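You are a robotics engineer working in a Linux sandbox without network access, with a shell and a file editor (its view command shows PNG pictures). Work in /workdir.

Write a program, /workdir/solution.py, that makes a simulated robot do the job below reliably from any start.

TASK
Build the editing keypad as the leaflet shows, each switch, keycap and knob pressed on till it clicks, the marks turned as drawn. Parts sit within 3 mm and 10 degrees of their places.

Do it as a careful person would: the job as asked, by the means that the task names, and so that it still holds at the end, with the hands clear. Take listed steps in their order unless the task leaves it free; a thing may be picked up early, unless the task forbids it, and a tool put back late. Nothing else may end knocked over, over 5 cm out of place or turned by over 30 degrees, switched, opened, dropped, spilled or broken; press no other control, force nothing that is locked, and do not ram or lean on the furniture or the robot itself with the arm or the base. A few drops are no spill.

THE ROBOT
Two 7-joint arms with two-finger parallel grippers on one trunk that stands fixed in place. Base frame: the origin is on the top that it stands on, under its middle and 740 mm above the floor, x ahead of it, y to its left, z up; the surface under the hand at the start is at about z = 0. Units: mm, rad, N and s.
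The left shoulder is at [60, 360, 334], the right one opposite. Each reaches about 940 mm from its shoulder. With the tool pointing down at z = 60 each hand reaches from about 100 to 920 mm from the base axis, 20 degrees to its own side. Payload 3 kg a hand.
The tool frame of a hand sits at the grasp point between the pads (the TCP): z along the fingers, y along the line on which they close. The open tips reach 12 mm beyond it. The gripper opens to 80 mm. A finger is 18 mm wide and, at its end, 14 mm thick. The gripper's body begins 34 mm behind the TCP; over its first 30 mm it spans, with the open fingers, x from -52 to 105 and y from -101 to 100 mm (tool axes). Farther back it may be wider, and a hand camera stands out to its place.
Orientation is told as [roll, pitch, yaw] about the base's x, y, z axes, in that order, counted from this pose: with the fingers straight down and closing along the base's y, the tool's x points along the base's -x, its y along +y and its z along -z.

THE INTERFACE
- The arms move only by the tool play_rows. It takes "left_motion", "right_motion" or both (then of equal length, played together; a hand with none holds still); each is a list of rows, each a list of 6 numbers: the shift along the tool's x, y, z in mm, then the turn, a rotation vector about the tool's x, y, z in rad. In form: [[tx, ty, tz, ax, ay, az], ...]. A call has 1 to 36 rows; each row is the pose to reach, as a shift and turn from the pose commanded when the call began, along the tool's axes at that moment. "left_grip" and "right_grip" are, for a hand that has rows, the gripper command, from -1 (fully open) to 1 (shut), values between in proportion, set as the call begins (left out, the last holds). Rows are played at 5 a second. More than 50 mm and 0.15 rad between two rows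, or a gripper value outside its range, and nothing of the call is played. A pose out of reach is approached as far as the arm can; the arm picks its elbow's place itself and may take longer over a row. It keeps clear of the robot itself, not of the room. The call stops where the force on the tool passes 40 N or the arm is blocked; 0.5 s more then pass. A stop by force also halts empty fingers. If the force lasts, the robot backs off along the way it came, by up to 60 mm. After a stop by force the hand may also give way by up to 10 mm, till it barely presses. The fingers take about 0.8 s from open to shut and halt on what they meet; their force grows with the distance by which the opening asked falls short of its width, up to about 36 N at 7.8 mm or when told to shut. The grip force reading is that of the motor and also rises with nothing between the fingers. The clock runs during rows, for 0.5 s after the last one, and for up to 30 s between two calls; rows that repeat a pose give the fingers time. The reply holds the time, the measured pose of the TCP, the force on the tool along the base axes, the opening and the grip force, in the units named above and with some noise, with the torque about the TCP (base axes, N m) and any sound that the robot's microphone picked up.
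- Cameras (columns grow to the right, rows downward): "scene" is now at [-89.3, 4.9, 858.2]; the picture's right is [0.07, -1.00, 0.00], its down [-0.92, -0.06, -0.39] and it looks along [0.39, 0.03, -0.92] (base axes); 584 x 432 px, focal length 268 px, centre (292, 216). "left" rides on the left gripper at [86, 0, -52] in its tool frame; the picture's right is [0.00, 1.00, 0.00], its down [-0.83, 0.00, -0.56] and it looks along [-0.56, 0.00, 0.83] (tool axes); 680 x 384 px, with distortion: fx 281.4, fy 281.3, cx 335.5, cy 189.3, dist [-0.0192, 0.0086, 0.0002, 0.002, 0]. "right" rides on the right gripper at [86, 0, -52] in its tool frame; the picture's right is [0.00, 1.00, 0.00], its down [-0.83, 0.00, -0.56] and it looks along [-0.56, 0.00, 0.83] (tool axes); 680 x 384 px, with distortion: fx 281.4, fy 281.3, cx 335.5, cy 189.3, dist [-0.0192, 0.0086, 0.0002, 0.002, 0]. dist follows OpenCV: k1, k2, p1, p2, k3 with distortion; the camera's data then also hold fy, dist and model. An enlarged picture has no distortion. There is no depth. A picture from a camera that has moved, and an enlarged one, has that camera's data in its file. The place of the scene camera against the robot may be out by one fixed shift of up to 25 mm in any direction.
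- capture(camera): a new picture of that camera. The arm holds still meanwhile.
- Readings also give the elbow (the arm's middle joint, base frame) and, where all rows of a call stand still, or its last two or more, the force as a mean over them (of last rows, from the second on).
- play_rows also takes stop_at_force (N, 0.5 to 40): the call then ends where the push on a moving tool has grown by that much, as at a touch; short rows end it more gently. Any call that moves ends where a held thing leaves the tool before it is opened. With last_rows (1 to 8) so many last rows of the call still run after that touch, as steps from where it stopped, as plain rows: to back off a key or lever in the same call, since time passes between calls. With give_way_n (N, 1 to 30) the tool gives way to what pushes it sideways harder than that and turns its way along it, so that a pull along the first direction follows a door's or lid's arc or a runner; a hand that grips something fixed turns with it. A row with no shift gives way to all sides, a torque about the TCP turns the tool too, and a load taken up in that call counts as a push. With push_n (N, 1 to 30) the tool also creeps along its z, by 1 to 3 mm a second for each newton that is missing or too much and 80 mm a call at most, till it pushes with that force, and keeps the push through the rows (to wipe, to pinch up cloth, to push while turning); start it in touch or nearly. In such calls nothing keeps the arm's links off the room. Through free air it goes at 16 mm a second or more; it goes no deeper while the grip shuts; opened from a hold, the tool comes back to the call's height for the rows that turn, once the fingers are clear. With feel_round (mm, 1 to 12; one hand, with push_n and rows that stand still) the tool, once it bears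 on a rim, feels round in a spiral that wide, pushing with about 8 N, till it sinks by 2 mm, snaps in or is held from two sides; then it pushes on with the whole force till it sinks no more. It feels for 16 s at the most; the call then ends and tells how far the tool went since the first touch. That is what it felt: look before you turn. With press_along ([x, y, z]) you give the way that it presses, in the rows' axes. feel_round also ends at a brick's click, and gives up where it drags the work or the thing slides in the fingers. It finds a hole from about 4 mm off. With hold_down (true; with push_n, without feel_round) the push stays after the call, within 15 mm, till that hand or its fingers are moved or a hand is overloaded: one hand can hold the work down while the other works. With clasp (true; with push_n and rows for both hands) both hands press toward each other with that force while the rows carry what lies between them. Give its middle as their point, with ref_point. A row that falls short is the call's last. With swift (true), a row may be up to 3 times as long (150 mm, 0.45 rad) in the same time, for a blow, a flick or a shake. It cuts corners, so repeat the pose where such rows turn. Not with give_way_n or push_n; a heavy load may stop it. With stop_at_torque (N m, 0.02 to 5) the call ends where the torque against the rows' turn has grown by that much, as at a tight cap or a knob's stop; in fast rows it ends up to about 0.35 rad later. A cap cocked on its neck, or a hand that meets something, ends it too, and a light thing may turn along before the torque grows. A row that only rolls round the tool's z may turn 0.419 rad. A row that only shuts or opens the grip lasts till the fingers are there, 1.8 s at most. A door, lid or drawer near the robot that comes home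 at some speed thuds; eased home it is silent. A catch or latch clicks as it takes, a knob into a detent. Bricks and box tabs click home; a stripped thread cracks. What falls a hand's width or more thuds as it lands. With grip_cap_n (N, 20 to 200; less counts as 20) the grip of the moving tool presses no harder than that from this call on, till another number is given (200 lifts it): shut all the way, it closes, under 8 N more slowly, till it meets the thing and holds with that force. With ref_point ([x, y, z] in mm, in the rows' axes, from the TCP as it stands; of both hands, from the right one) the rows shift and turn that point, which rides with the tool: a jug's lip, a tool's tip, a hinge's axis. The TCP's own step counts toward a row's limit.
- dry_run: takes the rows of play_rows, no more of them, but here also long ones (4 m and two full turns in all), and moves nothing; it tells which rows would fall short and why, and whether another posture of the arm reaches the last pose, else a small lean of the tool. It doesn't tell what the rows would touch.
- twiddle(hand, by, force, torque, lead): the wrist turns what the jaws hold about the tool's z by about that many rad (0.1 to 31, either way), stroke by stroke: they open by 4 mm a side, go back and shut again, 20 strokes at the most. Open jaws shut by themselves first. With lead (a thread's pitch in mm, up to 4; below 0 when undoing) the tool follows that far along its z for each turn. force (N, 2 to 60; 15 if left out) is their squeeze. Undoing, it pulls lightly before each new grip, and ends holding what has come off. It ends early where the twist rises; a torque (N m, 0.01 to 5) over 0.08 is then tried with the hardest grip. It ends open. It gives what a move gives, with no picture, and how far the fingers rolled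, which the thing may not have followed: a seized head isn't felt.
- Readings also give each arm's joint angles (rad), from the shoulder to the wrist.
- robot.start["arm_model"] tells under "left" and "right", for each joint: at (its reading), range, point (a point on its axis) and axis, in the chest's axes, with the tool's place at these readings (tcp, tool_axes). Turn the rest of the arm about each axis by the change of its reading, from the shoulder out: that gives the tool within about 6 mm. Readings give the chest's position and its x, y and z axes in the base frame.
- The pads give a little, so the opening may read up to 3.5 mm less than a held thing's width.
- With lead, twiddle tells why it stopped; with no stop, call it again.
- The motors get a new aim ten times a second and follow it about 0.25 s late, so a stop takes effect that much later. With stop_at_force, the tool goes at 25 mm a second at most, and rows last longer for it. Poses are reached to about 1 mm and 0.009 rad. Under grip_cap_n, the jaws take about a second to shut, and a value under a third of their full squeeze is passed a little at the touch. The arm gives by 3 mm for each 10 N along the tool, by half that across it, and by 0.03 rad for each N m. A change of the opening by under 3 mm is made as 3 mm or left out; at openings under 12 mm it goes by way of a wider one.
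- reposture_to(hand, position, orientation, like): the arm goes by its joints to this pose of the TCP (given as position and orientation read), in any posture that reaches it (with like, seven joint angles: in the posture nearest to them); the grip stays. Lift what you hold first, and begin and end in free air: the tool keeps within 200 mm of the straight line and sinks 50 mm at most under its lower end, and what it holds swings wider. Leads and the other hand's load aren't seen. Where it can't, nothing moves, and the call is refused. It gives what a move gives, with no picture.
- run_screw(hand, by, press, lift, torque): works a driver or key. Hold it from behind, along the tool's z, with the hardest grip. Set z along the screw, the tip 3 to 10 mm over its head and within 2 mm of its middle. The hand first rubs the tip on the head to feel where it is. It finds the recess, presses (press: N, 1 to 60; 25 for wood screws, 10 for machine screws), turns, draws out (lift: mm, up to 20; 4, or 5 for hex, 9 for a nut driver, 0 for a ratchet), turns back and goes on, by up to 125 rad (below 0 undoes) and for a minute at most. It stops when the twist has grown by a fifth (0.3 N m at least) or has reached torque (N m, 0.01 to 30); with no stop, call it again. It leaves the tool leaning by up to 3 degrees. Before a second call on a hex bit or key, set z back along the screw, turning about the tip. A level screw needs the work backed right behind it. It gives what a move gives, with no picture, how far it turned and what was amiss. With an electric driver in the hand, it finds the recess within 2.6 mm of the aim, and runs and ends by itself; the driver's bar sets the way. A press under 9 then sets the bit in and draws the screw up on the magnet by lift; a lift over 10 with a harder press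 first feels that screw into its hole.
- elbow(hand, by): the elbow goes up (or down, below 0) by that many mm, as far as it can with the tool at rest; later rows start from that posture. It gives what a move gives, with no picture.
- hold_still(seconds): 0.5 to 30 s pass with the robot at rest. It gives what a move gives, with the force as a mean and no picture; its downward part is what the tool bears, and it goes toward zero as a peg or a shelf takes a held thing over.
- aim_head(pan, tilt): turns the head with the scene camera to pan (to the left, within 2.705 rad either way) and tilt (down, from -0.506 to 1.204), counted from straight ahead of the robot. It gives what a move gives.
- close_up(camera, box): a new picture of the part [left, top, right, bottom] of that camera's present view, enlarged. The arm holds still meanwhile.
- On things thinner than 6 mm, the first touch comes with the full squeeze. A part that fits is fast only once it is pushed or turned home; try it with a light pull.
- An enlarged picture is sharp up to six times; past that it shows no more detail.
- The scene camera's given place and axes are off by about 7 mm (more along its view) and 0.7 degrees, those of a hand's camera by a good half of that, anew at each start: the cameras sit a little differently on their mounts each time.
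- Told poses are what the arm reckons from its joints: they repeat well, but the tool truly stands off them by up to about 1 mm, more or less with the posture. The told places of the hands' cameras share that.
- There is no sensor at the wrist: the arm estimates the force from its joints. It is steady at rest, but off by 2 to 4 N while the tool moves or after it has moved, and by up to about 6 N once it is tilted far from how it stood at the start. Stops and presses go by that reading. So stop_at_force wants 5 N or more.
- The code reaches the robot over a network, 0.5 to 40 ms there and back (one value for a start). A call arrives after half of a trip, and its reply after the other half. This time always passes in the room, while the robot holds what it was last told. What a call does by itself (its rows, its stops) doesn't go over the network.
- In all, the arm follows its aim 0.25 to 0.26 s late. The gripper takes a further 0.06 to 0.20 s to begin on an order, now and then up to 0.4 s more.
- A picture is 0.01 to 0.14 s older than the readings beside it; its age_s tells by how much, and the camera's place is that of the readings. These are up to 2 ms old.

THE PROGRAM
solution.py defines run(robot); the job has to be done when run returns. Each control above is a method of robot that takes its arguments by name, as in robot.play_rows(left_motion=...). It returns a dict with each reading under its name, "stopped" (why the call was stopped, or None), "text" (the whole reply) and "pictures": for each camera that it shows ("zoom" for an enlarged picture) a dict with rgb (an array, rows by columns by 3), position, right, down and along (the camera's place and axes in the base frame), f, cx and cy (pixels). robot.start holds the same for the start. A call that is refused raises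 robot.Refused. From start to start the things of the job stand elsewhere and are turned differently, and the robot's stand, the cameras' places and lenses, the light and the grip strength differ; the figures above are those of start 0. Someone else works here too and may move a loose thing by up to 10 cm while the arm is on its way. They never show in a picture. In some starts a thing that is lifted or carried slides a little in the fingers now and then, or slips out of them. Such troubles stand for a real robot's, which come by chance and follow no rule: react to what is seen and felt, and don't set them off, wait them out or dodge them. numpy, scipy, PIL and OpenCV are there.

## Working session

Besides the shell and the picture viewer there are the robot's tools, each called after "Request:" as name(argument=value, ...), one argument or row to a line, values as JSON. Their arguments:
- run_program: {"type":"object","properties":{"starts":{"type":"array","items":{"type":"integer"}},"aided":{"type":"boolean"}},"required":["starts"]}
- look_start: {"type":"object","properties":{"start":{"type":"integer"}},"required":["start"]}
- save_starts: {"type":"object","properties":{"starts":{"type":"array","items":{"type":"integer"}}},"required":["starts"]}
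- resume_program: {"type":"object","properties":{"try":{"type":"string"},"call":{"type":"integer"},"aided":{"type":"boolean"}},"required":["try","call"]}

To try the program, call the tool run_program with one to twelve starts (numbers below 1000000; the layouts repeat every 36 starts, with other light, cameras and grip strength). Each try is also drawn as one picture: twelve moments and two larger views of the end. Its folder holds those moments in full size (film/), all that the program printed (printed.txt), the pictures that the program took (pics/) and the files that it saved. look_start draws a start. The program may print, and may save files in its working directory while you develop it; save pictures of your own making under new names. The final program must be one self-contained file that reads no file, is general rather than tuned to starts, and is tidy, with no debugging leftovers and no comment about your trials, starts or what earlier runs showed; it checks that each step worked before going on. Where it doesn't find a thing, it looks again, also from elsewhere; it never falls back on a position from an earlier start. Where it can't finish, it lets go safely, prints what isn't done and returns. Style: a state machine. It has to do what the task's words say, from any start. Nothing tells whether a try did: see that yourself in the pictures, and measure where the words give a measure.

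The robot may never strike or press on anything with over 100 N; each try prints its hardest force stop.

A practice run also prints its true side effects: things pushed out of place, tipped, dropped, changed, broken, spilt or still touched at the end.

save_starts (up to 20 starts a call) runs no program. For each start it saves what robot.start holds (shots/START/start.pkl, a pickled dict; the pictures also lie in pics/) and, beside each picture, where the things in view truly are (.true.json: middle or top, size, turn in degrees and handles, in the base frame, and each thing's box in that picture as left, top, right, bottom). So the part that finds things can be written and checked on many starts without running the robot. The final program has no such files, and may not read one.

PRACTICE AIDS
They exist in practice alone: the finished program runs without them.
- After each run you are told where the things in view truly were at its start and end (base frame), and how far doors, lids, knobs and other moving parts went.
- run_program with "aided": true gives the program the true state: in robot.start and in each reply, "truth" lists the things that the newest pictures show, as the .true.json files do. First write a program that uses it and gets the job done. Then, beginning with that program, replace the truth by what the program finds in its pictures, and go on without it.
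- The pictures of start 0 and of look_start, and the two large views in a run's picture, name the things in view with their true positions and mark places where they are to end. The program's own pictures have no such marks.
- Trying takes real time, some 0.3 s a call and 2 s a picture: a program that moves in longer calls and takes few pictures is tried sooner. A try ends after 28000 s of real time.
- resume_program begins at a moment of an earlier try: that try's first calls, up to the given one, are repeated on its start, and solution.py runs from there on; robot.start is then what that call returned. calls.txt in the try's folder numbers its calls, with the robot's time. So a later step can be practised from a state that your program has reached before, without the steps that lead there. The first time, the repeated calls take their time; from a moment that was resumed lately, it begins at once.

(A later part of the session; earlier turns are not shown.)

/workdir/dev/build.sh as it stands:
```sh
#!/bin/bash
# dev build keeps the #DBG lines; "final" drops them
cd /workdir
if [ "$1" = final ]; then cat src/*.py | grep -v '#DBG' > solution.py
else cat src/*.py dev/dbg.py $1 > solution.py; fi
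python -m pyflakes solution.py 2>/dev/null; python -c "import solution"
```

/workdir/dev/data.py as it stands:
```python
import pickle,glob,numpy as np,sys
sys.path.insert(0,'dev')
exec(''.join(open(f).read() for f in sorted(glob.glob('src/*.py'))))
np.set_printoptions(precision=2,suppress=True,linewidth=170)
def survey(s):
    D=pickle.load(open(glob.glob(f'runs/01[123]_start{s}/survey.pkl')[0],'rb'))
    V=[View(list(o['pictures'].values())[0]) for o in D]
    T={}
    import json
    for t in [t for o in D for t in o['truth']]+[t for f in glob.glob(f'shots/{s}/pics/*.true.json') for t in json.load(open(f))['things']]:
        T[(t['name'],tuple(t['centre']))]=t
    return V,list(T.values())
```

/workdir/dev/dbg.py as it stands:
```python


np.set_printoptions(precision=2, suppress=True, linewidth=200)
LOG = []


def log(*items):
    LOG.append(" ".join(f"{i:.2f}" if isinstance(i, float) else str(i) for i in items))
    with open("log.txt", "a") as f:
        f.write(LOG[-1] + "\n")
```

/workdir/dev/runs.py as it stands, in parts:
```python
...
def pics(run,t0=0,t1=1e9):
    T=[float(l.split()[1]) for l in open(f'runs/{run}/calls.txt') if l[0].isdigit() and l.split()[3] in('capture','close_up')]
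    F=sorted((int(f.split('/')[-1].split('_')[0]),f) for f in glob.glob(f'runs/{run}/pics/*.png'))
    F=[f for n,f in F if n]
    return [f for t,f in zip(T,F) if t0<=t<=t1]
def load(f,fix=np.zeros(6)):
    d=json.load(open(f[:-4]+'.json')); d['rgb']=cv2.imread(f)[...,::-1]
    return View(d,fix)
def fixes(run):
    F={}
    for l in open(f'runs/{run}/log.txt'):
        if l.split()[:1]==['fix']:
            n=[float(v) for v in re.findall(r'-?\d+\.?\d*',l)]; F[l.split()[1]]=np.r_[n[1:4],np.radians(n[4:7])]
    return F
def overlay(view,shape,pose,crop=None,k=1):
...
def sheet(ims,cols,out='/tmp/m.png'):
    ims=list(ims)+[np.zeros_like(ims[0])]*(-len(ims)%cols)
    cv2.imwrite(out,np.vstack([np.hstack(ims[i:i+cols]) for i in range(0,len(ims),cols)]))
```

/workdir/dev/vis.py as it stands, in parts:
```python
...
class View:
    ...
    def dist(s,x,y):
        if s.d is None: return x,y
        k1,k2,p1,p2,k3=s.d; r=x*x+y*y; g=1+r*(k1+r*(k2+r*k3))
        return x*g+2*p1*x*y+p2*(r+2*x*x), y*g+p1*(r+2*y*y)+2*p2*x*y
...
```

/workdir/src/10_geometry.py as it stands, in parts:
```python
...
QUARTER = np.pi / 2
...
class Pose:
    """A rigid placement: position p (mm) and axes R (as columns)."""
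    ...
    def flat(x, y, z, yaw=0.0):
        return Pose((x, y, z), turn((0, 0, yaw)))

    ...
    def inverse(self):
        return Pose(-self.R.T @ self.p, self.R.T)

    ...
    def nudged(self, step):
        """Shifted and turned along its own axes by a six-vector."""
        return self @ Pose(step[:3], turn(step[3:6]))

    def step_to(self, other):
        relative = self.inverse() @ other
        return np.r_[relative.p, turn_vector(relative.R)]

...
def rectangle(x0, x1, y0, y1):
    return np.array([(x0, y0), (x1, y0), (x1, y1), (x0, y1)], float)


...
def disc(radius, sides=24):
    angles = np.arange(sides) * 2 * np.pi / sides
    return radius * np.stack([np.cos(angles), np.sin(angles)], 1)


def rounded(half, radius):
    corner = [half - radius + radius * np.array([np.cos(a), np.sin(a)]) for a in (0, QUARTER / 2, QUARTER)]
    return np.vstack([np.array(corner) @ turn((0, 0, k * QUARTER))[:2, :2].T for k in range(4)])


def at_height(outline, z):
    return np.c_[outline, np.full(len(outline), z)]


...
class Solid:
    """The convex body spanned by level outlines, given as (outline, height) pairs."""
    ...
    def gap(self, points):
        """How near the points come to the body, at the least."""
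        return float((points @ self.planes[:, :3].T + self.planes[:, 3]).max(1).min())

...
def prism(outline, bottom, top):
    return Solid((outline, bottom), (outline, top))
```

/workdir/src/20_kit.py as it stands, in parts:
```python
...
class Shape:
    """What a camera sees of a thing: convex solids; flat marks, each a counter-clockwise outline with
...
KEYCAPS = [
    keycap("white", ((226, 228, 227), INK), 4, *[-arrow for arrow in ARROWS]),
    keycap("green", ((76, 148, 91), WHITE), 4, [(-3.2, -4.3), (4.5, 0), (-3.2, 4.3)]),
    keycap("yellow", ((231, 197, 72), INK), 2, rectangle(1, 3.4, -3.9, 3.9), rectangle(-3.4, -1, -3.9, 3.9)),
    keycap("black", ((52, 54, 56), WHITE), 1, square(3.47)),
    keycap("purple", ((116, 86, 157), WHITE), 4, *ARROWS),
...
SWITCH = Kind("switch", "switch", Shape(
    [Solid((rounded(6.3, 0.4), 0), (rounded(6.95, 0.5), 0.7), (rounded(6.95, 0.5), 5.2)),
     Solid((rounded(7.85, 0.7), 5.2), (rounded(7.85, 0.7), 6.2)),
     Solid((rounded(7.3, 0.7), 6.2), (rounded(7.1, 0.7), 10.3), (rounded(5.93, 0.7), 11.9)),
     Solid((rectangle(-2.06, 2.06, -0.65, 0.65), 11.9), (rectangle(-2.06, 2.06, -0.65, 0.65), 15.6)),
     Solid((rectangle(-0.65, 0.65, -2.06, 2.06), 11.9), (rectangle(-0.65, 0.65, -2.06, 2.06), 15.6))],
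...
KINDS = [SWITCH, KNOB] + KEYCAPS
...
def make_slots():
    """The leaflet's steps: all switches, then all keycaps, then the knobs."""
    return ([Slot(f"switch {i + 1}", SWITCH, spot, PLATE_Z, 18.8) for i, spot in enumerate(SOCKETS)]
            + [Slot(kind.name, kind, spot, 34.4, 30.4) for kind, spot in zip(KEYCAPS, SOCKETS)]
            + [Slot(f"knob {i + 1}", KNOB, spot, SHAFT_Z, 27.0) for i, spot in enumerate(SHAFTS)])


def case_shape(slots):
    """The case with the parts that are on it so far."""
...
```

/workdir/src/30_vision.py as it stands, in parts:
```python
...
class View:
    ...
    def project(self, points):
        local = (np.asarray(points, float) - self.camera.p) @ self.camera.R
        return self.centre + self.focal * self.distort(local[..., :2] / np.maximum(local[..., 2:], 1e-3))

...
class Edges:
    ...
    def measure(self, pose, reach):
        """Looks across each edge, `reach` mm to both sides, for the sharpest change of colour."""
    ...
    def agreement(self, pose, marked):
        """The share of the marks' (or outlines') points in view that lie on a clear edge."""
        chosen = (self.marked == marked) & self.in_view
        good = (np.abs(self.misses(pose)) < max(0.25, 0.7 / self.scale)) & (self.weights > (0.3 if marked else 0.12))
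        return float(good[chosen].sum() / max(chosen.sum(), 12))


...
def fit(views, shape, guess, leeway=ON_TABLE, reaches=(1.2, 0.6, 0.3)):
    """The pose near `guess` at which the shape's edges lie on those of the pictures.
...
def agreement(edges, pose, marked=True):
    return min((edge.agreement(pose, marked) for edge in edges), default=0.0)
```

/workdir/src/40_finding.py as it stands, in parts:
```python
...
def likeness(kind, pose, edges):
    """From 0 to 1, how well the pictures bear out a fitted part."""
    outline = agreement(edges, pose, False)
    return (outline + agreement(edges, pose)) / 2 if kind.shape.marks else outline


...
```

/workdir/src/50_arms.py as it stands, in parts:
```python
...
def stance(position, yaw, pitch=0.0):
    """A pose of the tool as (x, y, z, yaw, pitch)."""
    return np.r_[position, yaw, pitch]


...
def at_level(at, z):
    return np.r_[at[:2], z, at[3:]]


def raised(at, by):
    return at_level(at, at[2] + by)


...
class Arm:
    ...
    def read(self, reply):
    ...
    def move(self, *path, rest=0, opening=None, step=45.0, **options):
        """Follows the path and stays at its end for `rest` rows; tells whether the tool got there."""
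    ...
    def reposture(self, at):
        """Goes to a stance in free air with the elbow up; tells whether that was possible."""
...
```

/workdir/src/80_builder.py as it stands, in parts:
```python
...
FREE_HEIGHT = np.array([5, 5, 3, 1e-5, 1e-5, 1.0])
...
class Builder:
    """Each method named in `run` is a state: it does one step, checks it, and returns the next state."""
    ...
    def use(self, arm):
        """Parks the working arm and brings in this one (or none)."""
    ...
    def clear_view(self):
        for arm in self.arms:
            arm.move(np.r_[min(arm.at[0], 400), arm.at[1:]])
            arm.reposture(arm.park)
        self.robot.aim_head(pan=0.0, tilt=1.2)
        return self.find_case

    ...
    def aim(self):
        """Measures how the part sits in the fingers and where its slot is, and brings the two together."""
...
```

View /tmp/m.png

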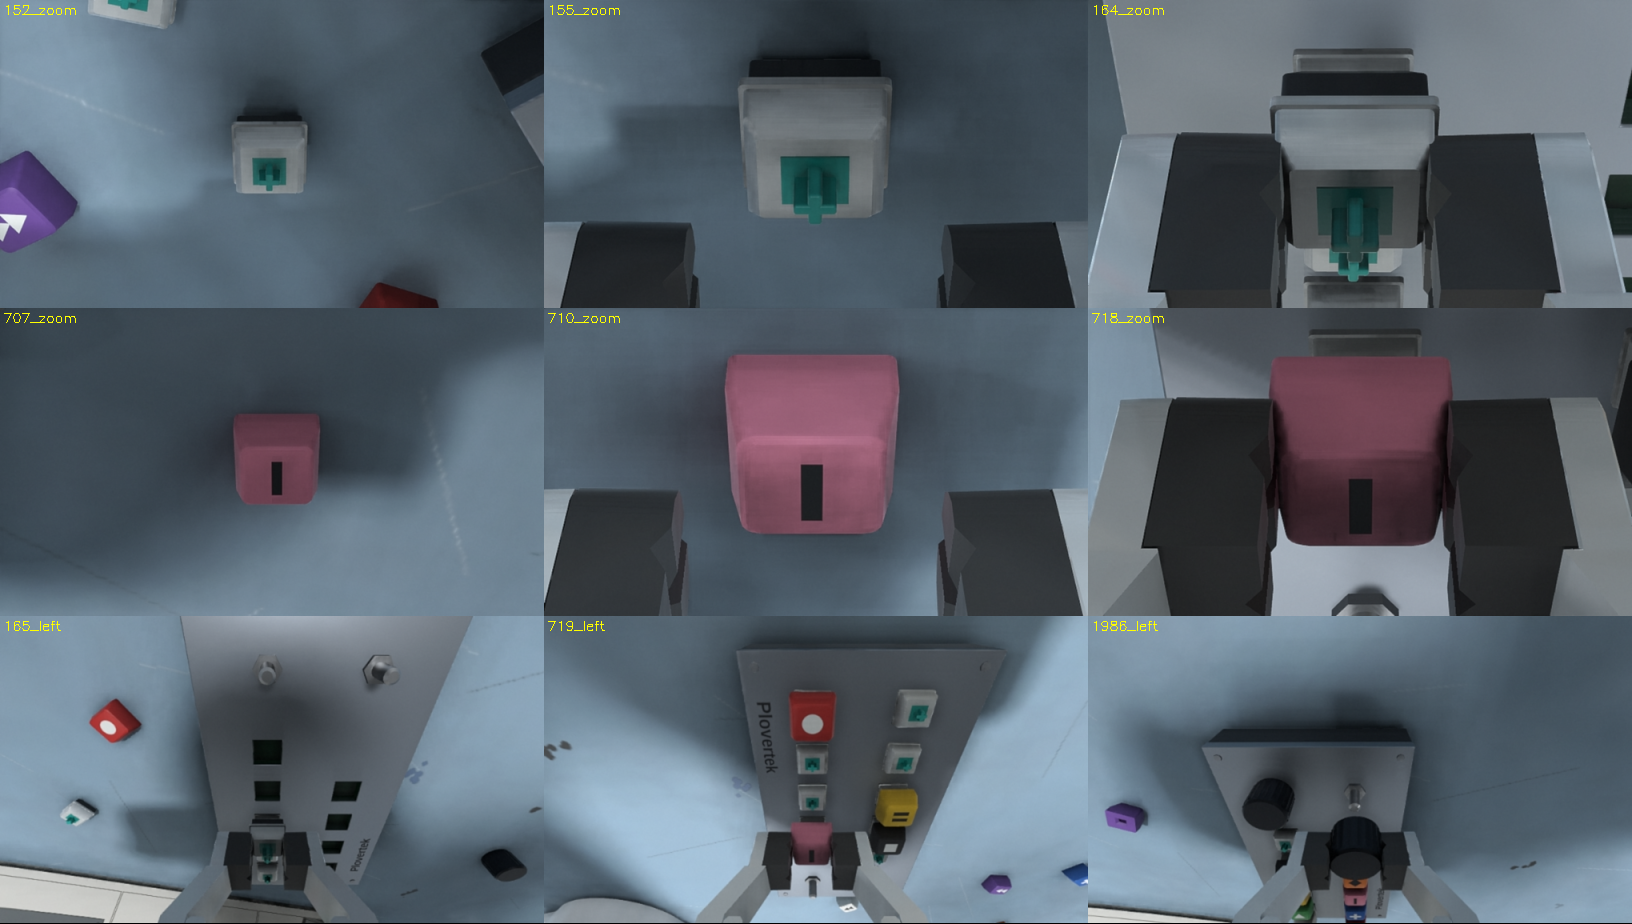

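```bash
cd /workdir; cat > /tmp/a.py <<'E'
exec(open('dev/runs.py').read())
r='017_start0'; F=fixes(r)['left']; ims=[]
for kind,ns,p,yaw in ((KEYCAPS[7],(707,710),(172.3,44.2),3.42),(SWITCH,(152,155),(265.7,43),5.92)):
    V=[load(f'runs/{r}/pics/{n}_zoom.png',F) for n in ns]
    for v in V:
        pose,e=fit([v],kind.shape,Pose.flat(*p,0.3,yaw),reaches=(2,1,.5,.3)); print(pose.p,likeness(kind,pose,e))
        ims.append(overlay(v,kind.shape,pose,13,3))
        p2,e=fit([v],kind.shape,pose,FREE_HEIGHT*[1,1,3,1,1,1]); print(' free',p2.p,likeness(kind,p2,e))
    pose,e=fit(V,kind.shape,pose,FREE_HEIGHT); print(pose.p,likeness(kind,pose,e))
    ims.append(overlay(V[1],kind.shape,pose,13,3))
sheet([cv2.resize(i,(520,520)) for i in ims],3)
E
python /tmp/a.py
```

```text
[172.6   44.24   0.3 ] 0.8996069182389937
 free [173.64  44.56   1.79] 0.9593553459119497
[172.24  44.31   0.3 ] 0.8996835443037974
 free [173.33  44.63   1.51] 1.0
[173.44  44.59   1.53] 0.9404874213836478
[265.55  43.     0.3 ] 0.8880597014925373
 free [265.83  42.89  -0.13] 0.9123134328358209
[264.75  43.22   0.3 ] 0.9136029411764706
 free [265.29  43.    -0.33] 0.9191176470588236
[265.71  42.88  -0.68] 0.6176240888580353
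```

View /tmp/m.png

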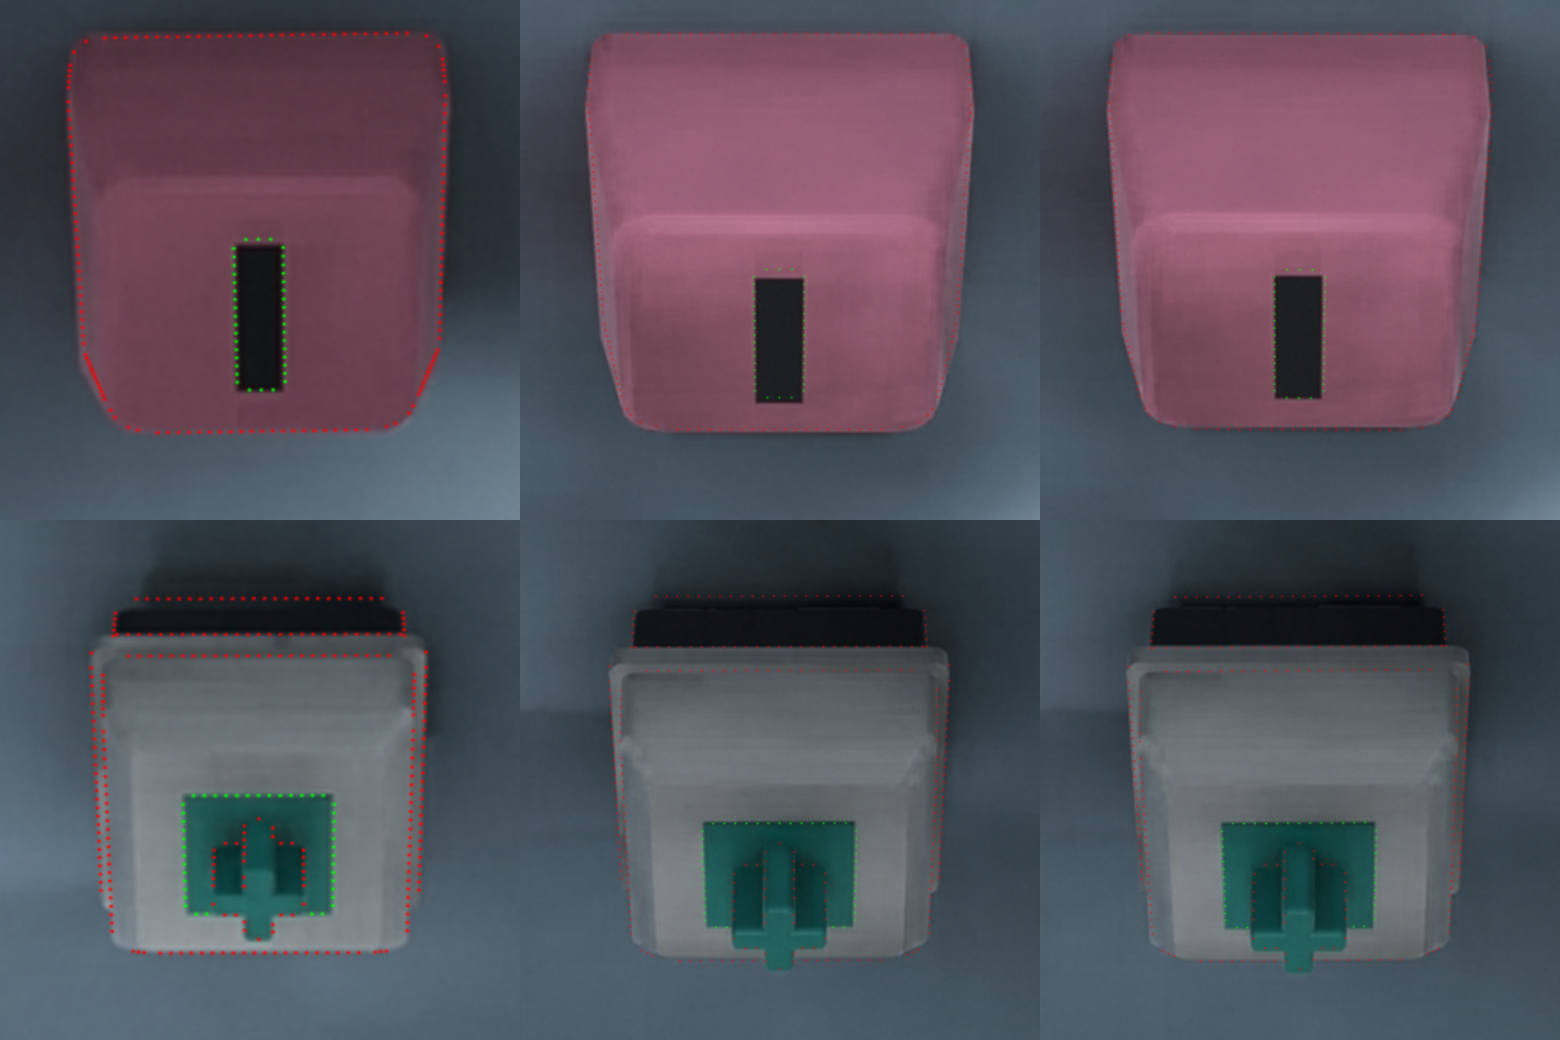

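```bash
cd /workdir; cat > /tmp/exp.py <<'E'


def run(robot):
    B=Builder(robot); B.clear_view(); A=B.arms[0]; B.use(A)
    J=lambda: np.array(A.joints)
    def raw(rows,**k):
        A.read(robot.play_rows(left_motion=[list(map(float,r)) for r in rows],**k)); A.aim=A.aim.nudged(np.array(rows[-1]))
    def err(): return np.r_[A.pose.p-A.aim.p, np.degrees(A.aim.step_to(A.pose)[3:])]
    base=stance((330,100,100),-1.0)
    A.reposture(base); log('start',J())
    for n in (7,20):
        for sgn in (1,-1):
            for k in range(1):
                raw([[0,0,0,0,0,-sgn*2.6*(i+1)/n] for i in range(n)]); log('roll',n,sgn,J(),err())
            if sgn>0:
                for k in range(3):
                    A.move(raised(A.at,-20),step=4); A.move(raised(A.at,20),step=4); log('  updown',J(),err())
        A.reposture(base)
    for yaw in (-1.0,1.0):
        A.reposture(at_level(base,70)*[1,1,1,0,1]+[0,0,0,yaw,0]); A.aim=A.pose
        top=A.at
        for name,step,rows in (('2mm',2,1),('2mm again',2,1),('4mm',4,1),('1mm',1,1),('3x1.5',4.5,3),('3mm+rest',3,0)):
            A.move(top); E=[]
            for i in range(6):
                A.move(raised(A.at,-step),step=step/max(rows,1)+.01,rest=0 if rows else 2); E.append(err())
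            E=np.array(E); log(yaw,name,'x',E[:,0],'y',E[:,1],'z',E[:,2])
        A.move(top); E=[]
        for i in range(6):
            a=raised(A.at,-1); A.move(a+[0,0,0,.03,0],a); E.append(err())
        E=np.array(E); log(yaw,'dither','x',E[:,0],'y',E[:,1],'z',E[:,2],'yaw',E[:,5])
        A.move(top); E=[]
        for i in range(6):
            A.move(A.at+[.4,0,0,0,0]); E.append(err())
        E=np.array(E); log(yaw,'x steps .4','x',E[:,0],'y',E[:,1],'z',E[:,2])
        A.move(top); E=[]
        for i in range(6):
            a=A.at+[.3,0,0,0,0]; A.move(raised(a,4),a); E.append(err())
        E=np.array(E); log(yaw,'hop x .3','x',E[:,0],'y',E[:,1],'z',E[:,2],J())
        E=[]
        A.move(raised(top,35)); A.move(top,step=15); 
        for i in range(4):
            E.append(err()); A.read(robot.hold_still(seconds=.5))
        E=np.array(E); log(yaw,'settle','x',E[:,0],'y',E[:,1],'z',E[:,2])
E
dev/build.sh /tmp/exp.py
```

```text
(no output)
```

Request:
run_program(
  starts=[0],
)

```text
start 0: the program ran to its end; ended at 176 s after 165 calls; force stops 0; side effects: none; picture: runs/018_start0/film.png
truly, at the start (base frame, mm): keypad case middle [335.0, 165.0, 19.0], turned -165.0 degrees; green keycap middle [151.0, -242.0, 5.0], turned -49.0 degrees; red keycap middle [329.0, 53.0, 5.0], turned 46.0 degrees; orange keycap middle [167.0, -96.0, 5.0], turned 144.0 degrees; knurled knob middle [382.0, 362.0, 9.0], turned -111.0 degrees; knurled knob middle [232.0, -184.0, 9.0], turned 130.0 degrees; leaflet middle [601.0, 106.0, 133.0], turned -92.0 degrees
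truly, at the end (base frame, mm): keypad case middle [335.0, 165.0, 19.0], turned -165.0 degrees; white keycap middle [189.0, 116.0, 5.0], turned -43.0 degrees; green keycap middle [151.0, -242.0, 5.0], turned -49.0 degrees; yellow keycap middle [361.0, -44.0, 5.0], turned 42.0 degrees; pink keycap middle [172.0, 44.0, 5.0], turned -164.0 degrees; orange keycap middle [167.0, -96.0, 5.0], turned 144.0 degrees; knurled knob middle [382.0, 362.0, 9.0], turned -111.0 degrees; knurled knob middle [232.0, -184.0, 9.0], turned 130.0 degrees; leaflet middle [601.0, 106.0, 133.0], turned -92.0 degrees
```

```bash
cd /workdir; cat runs/018_start0/log.txt
```

```text
start [ 0.82  0.03 -0.05  2.8   0.01  0.31 -0.24]
roll 7 1 [ 2.15  0.14 -1.29  2.79  0.42  0.34  2.07] [-0.2   0.5  -0.1   0.15  0.03 -0.11]
  updown [ 2.29  0.29 -1.36  2.76  0.75  0.42  1.83] [-0.5   0.7  -0.3   0.    0.03 -0.  ]
  updown [ 2.3   0.32 -1.36  2.75  0.81  0.45  1.8 ] [-0.4   0.3   0.    0.    0.03 -0.11]
  updown [ 2.3   0.32 -1.36  2.75  0.79  0.44  1.81] [-0.3   0.2  -0.2   0.    0.03 -0.  ]
roll 7 -1 [ 1.8   0.06 -0.99  2.8   0.15  0.31 -0.35] [ 0.    0.   -0.2  -0.05 -0.04  0.23]
roll 20 1 [ 2.15  0.14 -1.29  2.79  0.43  0.34  2.07] [-0.3   0.2   0.1  -0.21  0.17 -0.11]
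  updown [ 2.29  0.29 -1.36  2.76  0.75  0.43  1.84] [-0.5   0.3   0.3  -0.11  0.12  0.  ]
  updown [ 2.31  0.32 -1.36  2.75  0.81  0.45  1.8 ] [-0.6   0.8   0.2  -0.11  0.12  0.  ]
  updown [ 2.3   0.32 -1.36  2.75  0.79  0.44  1.81] [-0.2   0.5   0.5  -0.11  0.12  0.11]
roll 20 -1 [ 1.8   0.05 -1.    2.8   0.15  0.32 -0.35] [0.4  0.2  1.1  0.32 0.06 0.23]
-1.00 2mm x [-0.1 -0.2 -0.2  0.   0.  -0.1] y [0.  0.2 0.2 0.2 0.1 0.1] z [-0.1 -0.2 -0.4 -0.2 -0.2  0.1]
-1.00 2mm again x [-0.2 -0.2 -0.1  0.   0.1  0. ] y [ 0.3  0.   0.  -0.1 -0.1  0. ] z [-0.1 -0.6 -0.3  0.   0.   0. ]
-1.00 4mm x [ 0.  -0.2 -0.1  0.2  0.   0.3] y [ 0.  -0.2 -0.2 -0.4 -0.5  0. ] z [ 0.  -0.4 -0.1  0.  -0.4 -0.2]
-1.00 1mm x [-0.3 -0.3 -0.5 -0.3 -0.6 -0.4] y [0.5 0.6 0.6 0.5 0.4 0.3] z [-0.5 -0.6 -0.6 -0.7 -0.8  0.3]
-1.00 3x1.5 x [-0.4 -0.1  0.   0.   0.1  0.5] y [ 0.3  0.5  0.2  0.2  0.2 -0.4] z [-0.3 -0.1 -0.4 -0.1 -0.2  0.3]
-1.00 3mm+rest x [-0.3  0.  -0.2  0.  -0.1  0.1] y [0.8 0.5 0.5 0.4 0.4 0.4] z [-0.1  0.1 -0.6 -0.2 -0.1  0.3]
-1.00 dither x [-0.3 -0.4 -0.5 -0.6 -0.2 -0.4] y [0.5 0.5 0.  0.1 0.1 0.3] z [-0.2  0.2 -0.7  0.1 -0.3 -0.2] yaw [-0.11 -0.11  0.   -0.17  0.    0.  ]
-1.00 x steps .4 x [ 0.5  0.  -0.4  0.  -0.5 -0.9] y [0.3 0.3 0.3 0.2 0.2 0.2] z [-0.2 -0.2 -0.2 -0.5 -0.6 -0.5]
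-1.00 hop x .3 x [-0.6 -0.2 -0.5 -0.2 -0.5  0.1] y [ 0.4  0.1 -0.1 -0.2 -0.3  0.6] z [-0.5  0.2  0.3 -0.4 -0.3 -0.1] [ 0.73  0.14  0.03  2.79 -0.04  0.21 -0.21]
-1.00 settle x [0.4 0.2 0.3 0.2] y [0.5 0.7 0.7 0.7] z [-0.2 -0.4 -0.4 -0.4]
1.00 2mm x [-0.2 -0.4  0.1 -0.3 -0.1 -0.3] y [-0.1 -0.2 -0.2 -0.4 -0.4 -0.2] z [0.3 0.2 0.5 0.5 0.4 0.2]
1.00 2mm again x [-0.4 -0.5 -0.4 -0.4 -0.5 -0.4] y [0.  0.  0.  0.2 0.1 0.1] z [0.3 0.3 0.4 0.4 0.8 0. ]
1.00 4mm x [-0.4 -0.4 -0.5 -0.1 -0.2 -0.1] y [ 0.  -0.2  0.  -0.3 -0.2 -0.5] z [0.8 1.2 0.1 0.8 0.4 0.9]
1.00 1mm x [-0.2 -0.1 -0.3 -0.1 -0.2  0. ] y [ 0.   0.1 -0.1 -0.2 -0.1 -0.1] z [0.2 0.3 0.3 0.2 0.3 0. ]
1.00 3x1.5 x [-0.3  0.   0.1 -0.2  0.  -0.3] y [-0.1 -0.2 -0.3 -0.6 -0.7 -0.1] z [0.5 0.5 0.2 0.6 0.6 0.6]
1.00 3mm+rest x [-0.1  0.1 -0.1 -0.2 -0.1 -0.3] y [ 0.  -0.2 -0.2  0.1 -0.1  0.1] z [0.6 0.4 0.6 0.8 0.6 0.8]
1.00 dither x [-0.8 -0.7 -0.9 -0.3 -0.1 -0.2] y [-0.3 -0.3 -0.3 -0.1  0.1 -0.1] z [0.1 1.  0.5 0.4 0.4 0.4] yaw [-0.11 -0.06 -0.06 -0.23 -0.23 -0.  ]
1.00 x steps .4 x [-0.8 -0.1 -0.5 -0.9 -0.3 -0.8] y [0.1 0.1 0.1 0.1 0.  0. ] z [ 0.2 -0.1 -0.1 -0.1  0.3  0.2]
1.00 hop x .3 x [-0.7 -1.   0.1 -0.3 -0.5 -0. ] y [ 0.2  0.2  0.   0.1  0.3 -0.2] z [0.3 0.2 1.  0.6 0.4 0. ] [ 0.78  0.14 -0.01  2.79  0.01  0.21  1.76]
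1.00 settle x [-0.4 -0.4 -0.3 -0.4] y [ 0.  -0.1 -0.1 -0.1] z [0.5 0.4 0.4 0.4]
```

```bash
cd /workdir; cat > dev/collect.py <<'E'
exec(open('dev/runs.py').read())
def collect(r):
    """(arm, kind, [hover, near]) for vertical picks"""
    L=open(f'runs/{r}/log.txt').read().split('\n'); out=[]; job=None
    T=[float(l.split()[1]) for l in open(f'runs/{r}/calls.txt') if l[0].isdigit() and l.split()[3] in('capture','close_up')]
    P=pics(r)
    for i,l in enumerate(L):
        if l.startswith('  JOB'):
            m=re.match(r'\s*JOB (\w+) (.*?) \[(.*?)\]',l); job=(m[1],m[2],np.array(m[3].split(),float))
        if l.startswith('take') and 'two views' in L[i+1]:
            t=float(l.split()[1]); k=int(np.argmin(np.abs(np.array(T)-t)))
            out.append((*job,P[k],P[k+1]))
    return out
E
cat > /tmp/b.py <<'E'
exec(open('dev/collect.py').read())
from scipy.sparse import lil_matrix
def cap(q):
    w,r,h1,w2,r2,h2,w3,h3,hm=q
    return [Solid((rounded(w,r),0),(rounded(w,r),h1),(rounded(w2,r2),h2),(rounded(w3,r2-.5),h3))],hm
def sw(q):
    b0,bz,b1,f,fz0,fz1,t0,t1,tz,t2,t2z,hm,sx,sy,sz=q
    return [Solid((rounded(b0,.4),0),(rounded(b1,.5),bz),(rounded(b1,.5),fz0)),Solid((rounded(f,.7),fz0),(rounded(f,.7),fz1)),
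      Solid((rounded(t0,.7),fz1),(rounded(t1,.7),tz),(rounded(t2,.7),t2z)),prism(rectangle(-sx,sx,-sy,sy),t2z,sz),prism(rectangle(-sy,sy,-sx,sx),t2z,sz)],hm
def kn(q):
    r0,r1,z1,r2,z2,r3,z3=q
    return [Solid((disc(r0,48),0),(disc(r1,48),z1),(disc(r2,48),z2),(disc(r3,48),z3))],0
G={'keycap':(cap,[9.1,1.2,3,7.5,1.9,9.9,6.8,10.5,10.7]),'switch':(sw,[6.0,1.3,6.95,7.85,5.2,6.2,7.3,7.1,10.3,5.93,11.9,12,2.06,.65,15.6]),'knob':(kn,[10.4,11.2,1,11.3,16.3,10.05,17.8])}
D=[(r,*c) for r in('017_start0','017_start2') for c in collect(r)]
def sd(poly,pts):
    a=poly; b=np.roll(poly,-1,0); d=b-a; t=np.clip(((pts[:,None]-a)*d).sum(2)/((d*d).sum(1)+1e-12),0,1)
    v=pts[:,None]-a-t[...,None]*d; dist=np.linalg.norm(v,axis=2); k=dist.argmin(1); i=np.arange(len(pts))
    area=np.sum(a[:,0]*b[:,1]-a[:,1]*b[:,0])
    return dist[i,k]*np.sign(d[k,1]*v[i,k,0]-d[k,0]*v[i,k,1])*np.sign(area)
for g,(mk,q0) in G.items():
    q0=np.array(q0,float); obs=[]; seen={}
    for r,arm,name,at,f1,f2 in D:
        kind=[k for k in KINDS if k.name==name][0]
        key=(r,name,*np.round(at[:2]/30))
        if kind.group!=g or (key in seen and (g!='knob' or len(obs)>8)) or len(obs)>=18: continue
        seen[key]=1
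        v=load(f2,fixes(r)[arm]); solids,hm=mk(q0)
        shape=Shape(solids,[(at_height(o[:,:2],hm),c) for o,c in kind.shape.marks])
        p,e=max((fit([v],shape,Pose.flat(*at[:2],0,at[3]+k*QUARTER),reaches=(2,1,.5,.3)) for k in range(4)),key=lambda x:likeness(kind,x[0],x[1]))
        if likeness(kind,p,e)<.7: continue
        e=e[0]; e.measure(p,.6)
        own=np.array([np.argmin([abs(s.gap(x[None])) for s in solids]) for x in e.points]); own[e.marked]=-1
        ok=e.weights>.25; obs.append((v,kind,p,e.found[ok],own[ok],e.scale))
    n=len(q0); mk_names=sorted({o[1].name for o in obs})
    def res(x):
        solids,hm=mk(x[:n]); out=[]
        for i,(v,kind,p,f,own,sc) in enumerate(obs):
            d=x[n+len(mk_names)+4*i:][:4]; P=p.nudged(np.r_[d[:3],0,0,d[3]/10]); r=np.zeros(len(f)); ms=1+x[n+mk_names.index(kind.name)]/4
            for j,s in enumerate(solids):
                px=v.project(P(s.points)); m=own==j
                if m.any(): r[m]=sd(px[cv2.convexHull(px.astype(np.float32),returnPoints=False)[:,0]],f[m])
            m=own==-1
            if m.any():
                R=np.array([sd(v.project(P(at_height(o[:,:2]*ms,hm))),f[m]) for o,_ in kind.shape.marks]); r[m]=R[np.abs(R).argmin(0),np.arange(m.sum())]
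            out+=[r/sc,[d[2]*.25]]
        return np.concatenate(out+[(x[:n]-q0)*.1,x[n:n+len(mk_names)]*.05])
    x0=np.r_[q0,np.zeros(len(mk_names)+4*len(obs))]; r0=res(x0)
    S=lil_matrix((len(r0),len(x0))); S[:,:n+len(mk_names)]=1; a=0
    for i,o in enumerate(obs): S[a:a+len(o[3])+1,n+len(mk_names)+4*i:n+len(mk_names)+4*i+4]=1; a+=len(o[3])+1
    s=least_squares(res,x0,jac_sparsity=S,loss='cauchy',f_scale=.08,max_nfev=40,diff_step=None)
    print(g,len(obs),np.median(abs(r0)),np.median(abs(s.fun)),'\n',q0,'\n',s.x[:n],dict(zip(mk_names,(1+s.x[n:n+len(mk_names)]/4).round(3))),'\n z',s.x[n+len(mk_names)+2::4])
E
time python /tmp/b.py
```

```text
keycap 18 0.0723105430613632 0.028788817829759998 
 [ 9.1  1.2  3.   7.5  1.9  9.9  6.8 10.5 10.7] 
 [ 9.15  1.19  3.35  7.58  1.77 10.03  6.79 10.49 10.83] {'black keycap': np.float64(0.988), 'blue keycap': np.float64(0.998), 'green keycap': np.float64(0.998), 'orange keycap': np.float64(1.011), 'pink keycap': np.float64(0.978), 'purple keycap': np.float64(0.992), 'red keycap': np.float64(0.99), 'white keycap': np.float64(0.978), 'yellow keycap': np.float64(0.988)} 
 z [-0.08 -0.1  -0.09  0.02 -0.01 -0.03 -0.03 -0.05 -0.07 -0.03 -0.05 -0.12 -0.14 -0.13 -0.05 -0.08 -0.03 -0.07]
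switch 18 0.048048571642380106 0.03477359848195426 
 [ 6.    1.3   6.95  7.85  5.2   6.2   7.3   7.1  10.3   5.93 11.9  12.    2.06  0.65 15.6 ] 
 [ 6.09  1.34  6.91  7.85  5.25  6.2   7.48  7.17 10.18  5.9  11.87 11.99  2.07  0.71 15.74] {'switch': np.float64(0.994)} 
 z [ 0.03  0.04  0.   -0.02  0.03  0.01 -0.03 -0.02 -0.04  0.02 -0.01 -0.   -0.    0.01 -0.    0.03 -0.04  0.02]
knob 9 0.1309826670012514 0.10133315581277623 
 [10.4  11.2   1.   11.3  16.3  10.05 17.8 ] 
 [10.53 11.13  1.49 11.39 15.97 10.15 17.78] {'knob': np.float64(1.0)} 
 z [ 0.09  0.1  -0.09 -0.09  0.09 -0.02 -0.06 -0.13 -0.1 ]
real	0m27.361s
user	0m27.363s
sys	0m0.128s
```

```bash
cd /workdir; cat > /tmp/a.py <<'E'
exec(open('dev/runs.py').read())
r='017_start0'; F=fixes(r)['left']
v=load(f'runs/{r}/pics/719_left.png',F)
tool=v.told@Pose((86,0,-52),np.array([[0,1,0],[-.83,0,-.56],[-.56,0,.83]]).T).inverse()
fingers = [tool @ Pose.flat(0, 0, 0, yaw) @ Pose((0, 8.5, 0)) for yaw in (0, np.pi)]
v.screens = [(PALM, tool)] + [(solid, finger) for solid in FINGER for finger in fingers]+[(KEYCAPS[0].body,Pose.flat(*tool((0,0,14.4)),tool.yaw))]
S=make_slots()
for i in list(range(9))+[11,12,14]: S[i].filled=True
sh=case_shape(S)
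L=[l for l in open(f'runs/{r}/log.txt')]; i=[k for k,l in enumerate(L) if l.startswith('choose 528.7')][0]; c=[l for l in L[:i] if l.startswith('    case')][-1]; n=[float(x) for x in re.findall(r'-?\d+\.?\d*',c)]; print(n[:4])
g=Pose.flat(*n[:3],np.radians(n[3]))
p,e=fit([v],sh,g,np.array([8,8,1,1e-5,1e-5,.05]),(5,2.5,1.2)); print(p.p,np.degrees(p.yaw))
p,e=fit([v],sh,p,np.array([2,2,1,.002,.002,.02]),(.8,.5)); print(p.p,np.degrees(p.yaw),agreement(e,p),agreement(e,p,False))
cv2.imwrite('/tmp/m.png',overlay(v,sh,p,None,4)[100:1500,700:2200])
E
python /tmp/a.py
```

```text
[329.8, 167.08, -0.09, -166.18]
[329.81 166.76   0.17] -166.1798603785337
[329.91 166.76   0.03] -166.13490120328365 0.45323741007194246 0.9844236760124611
```

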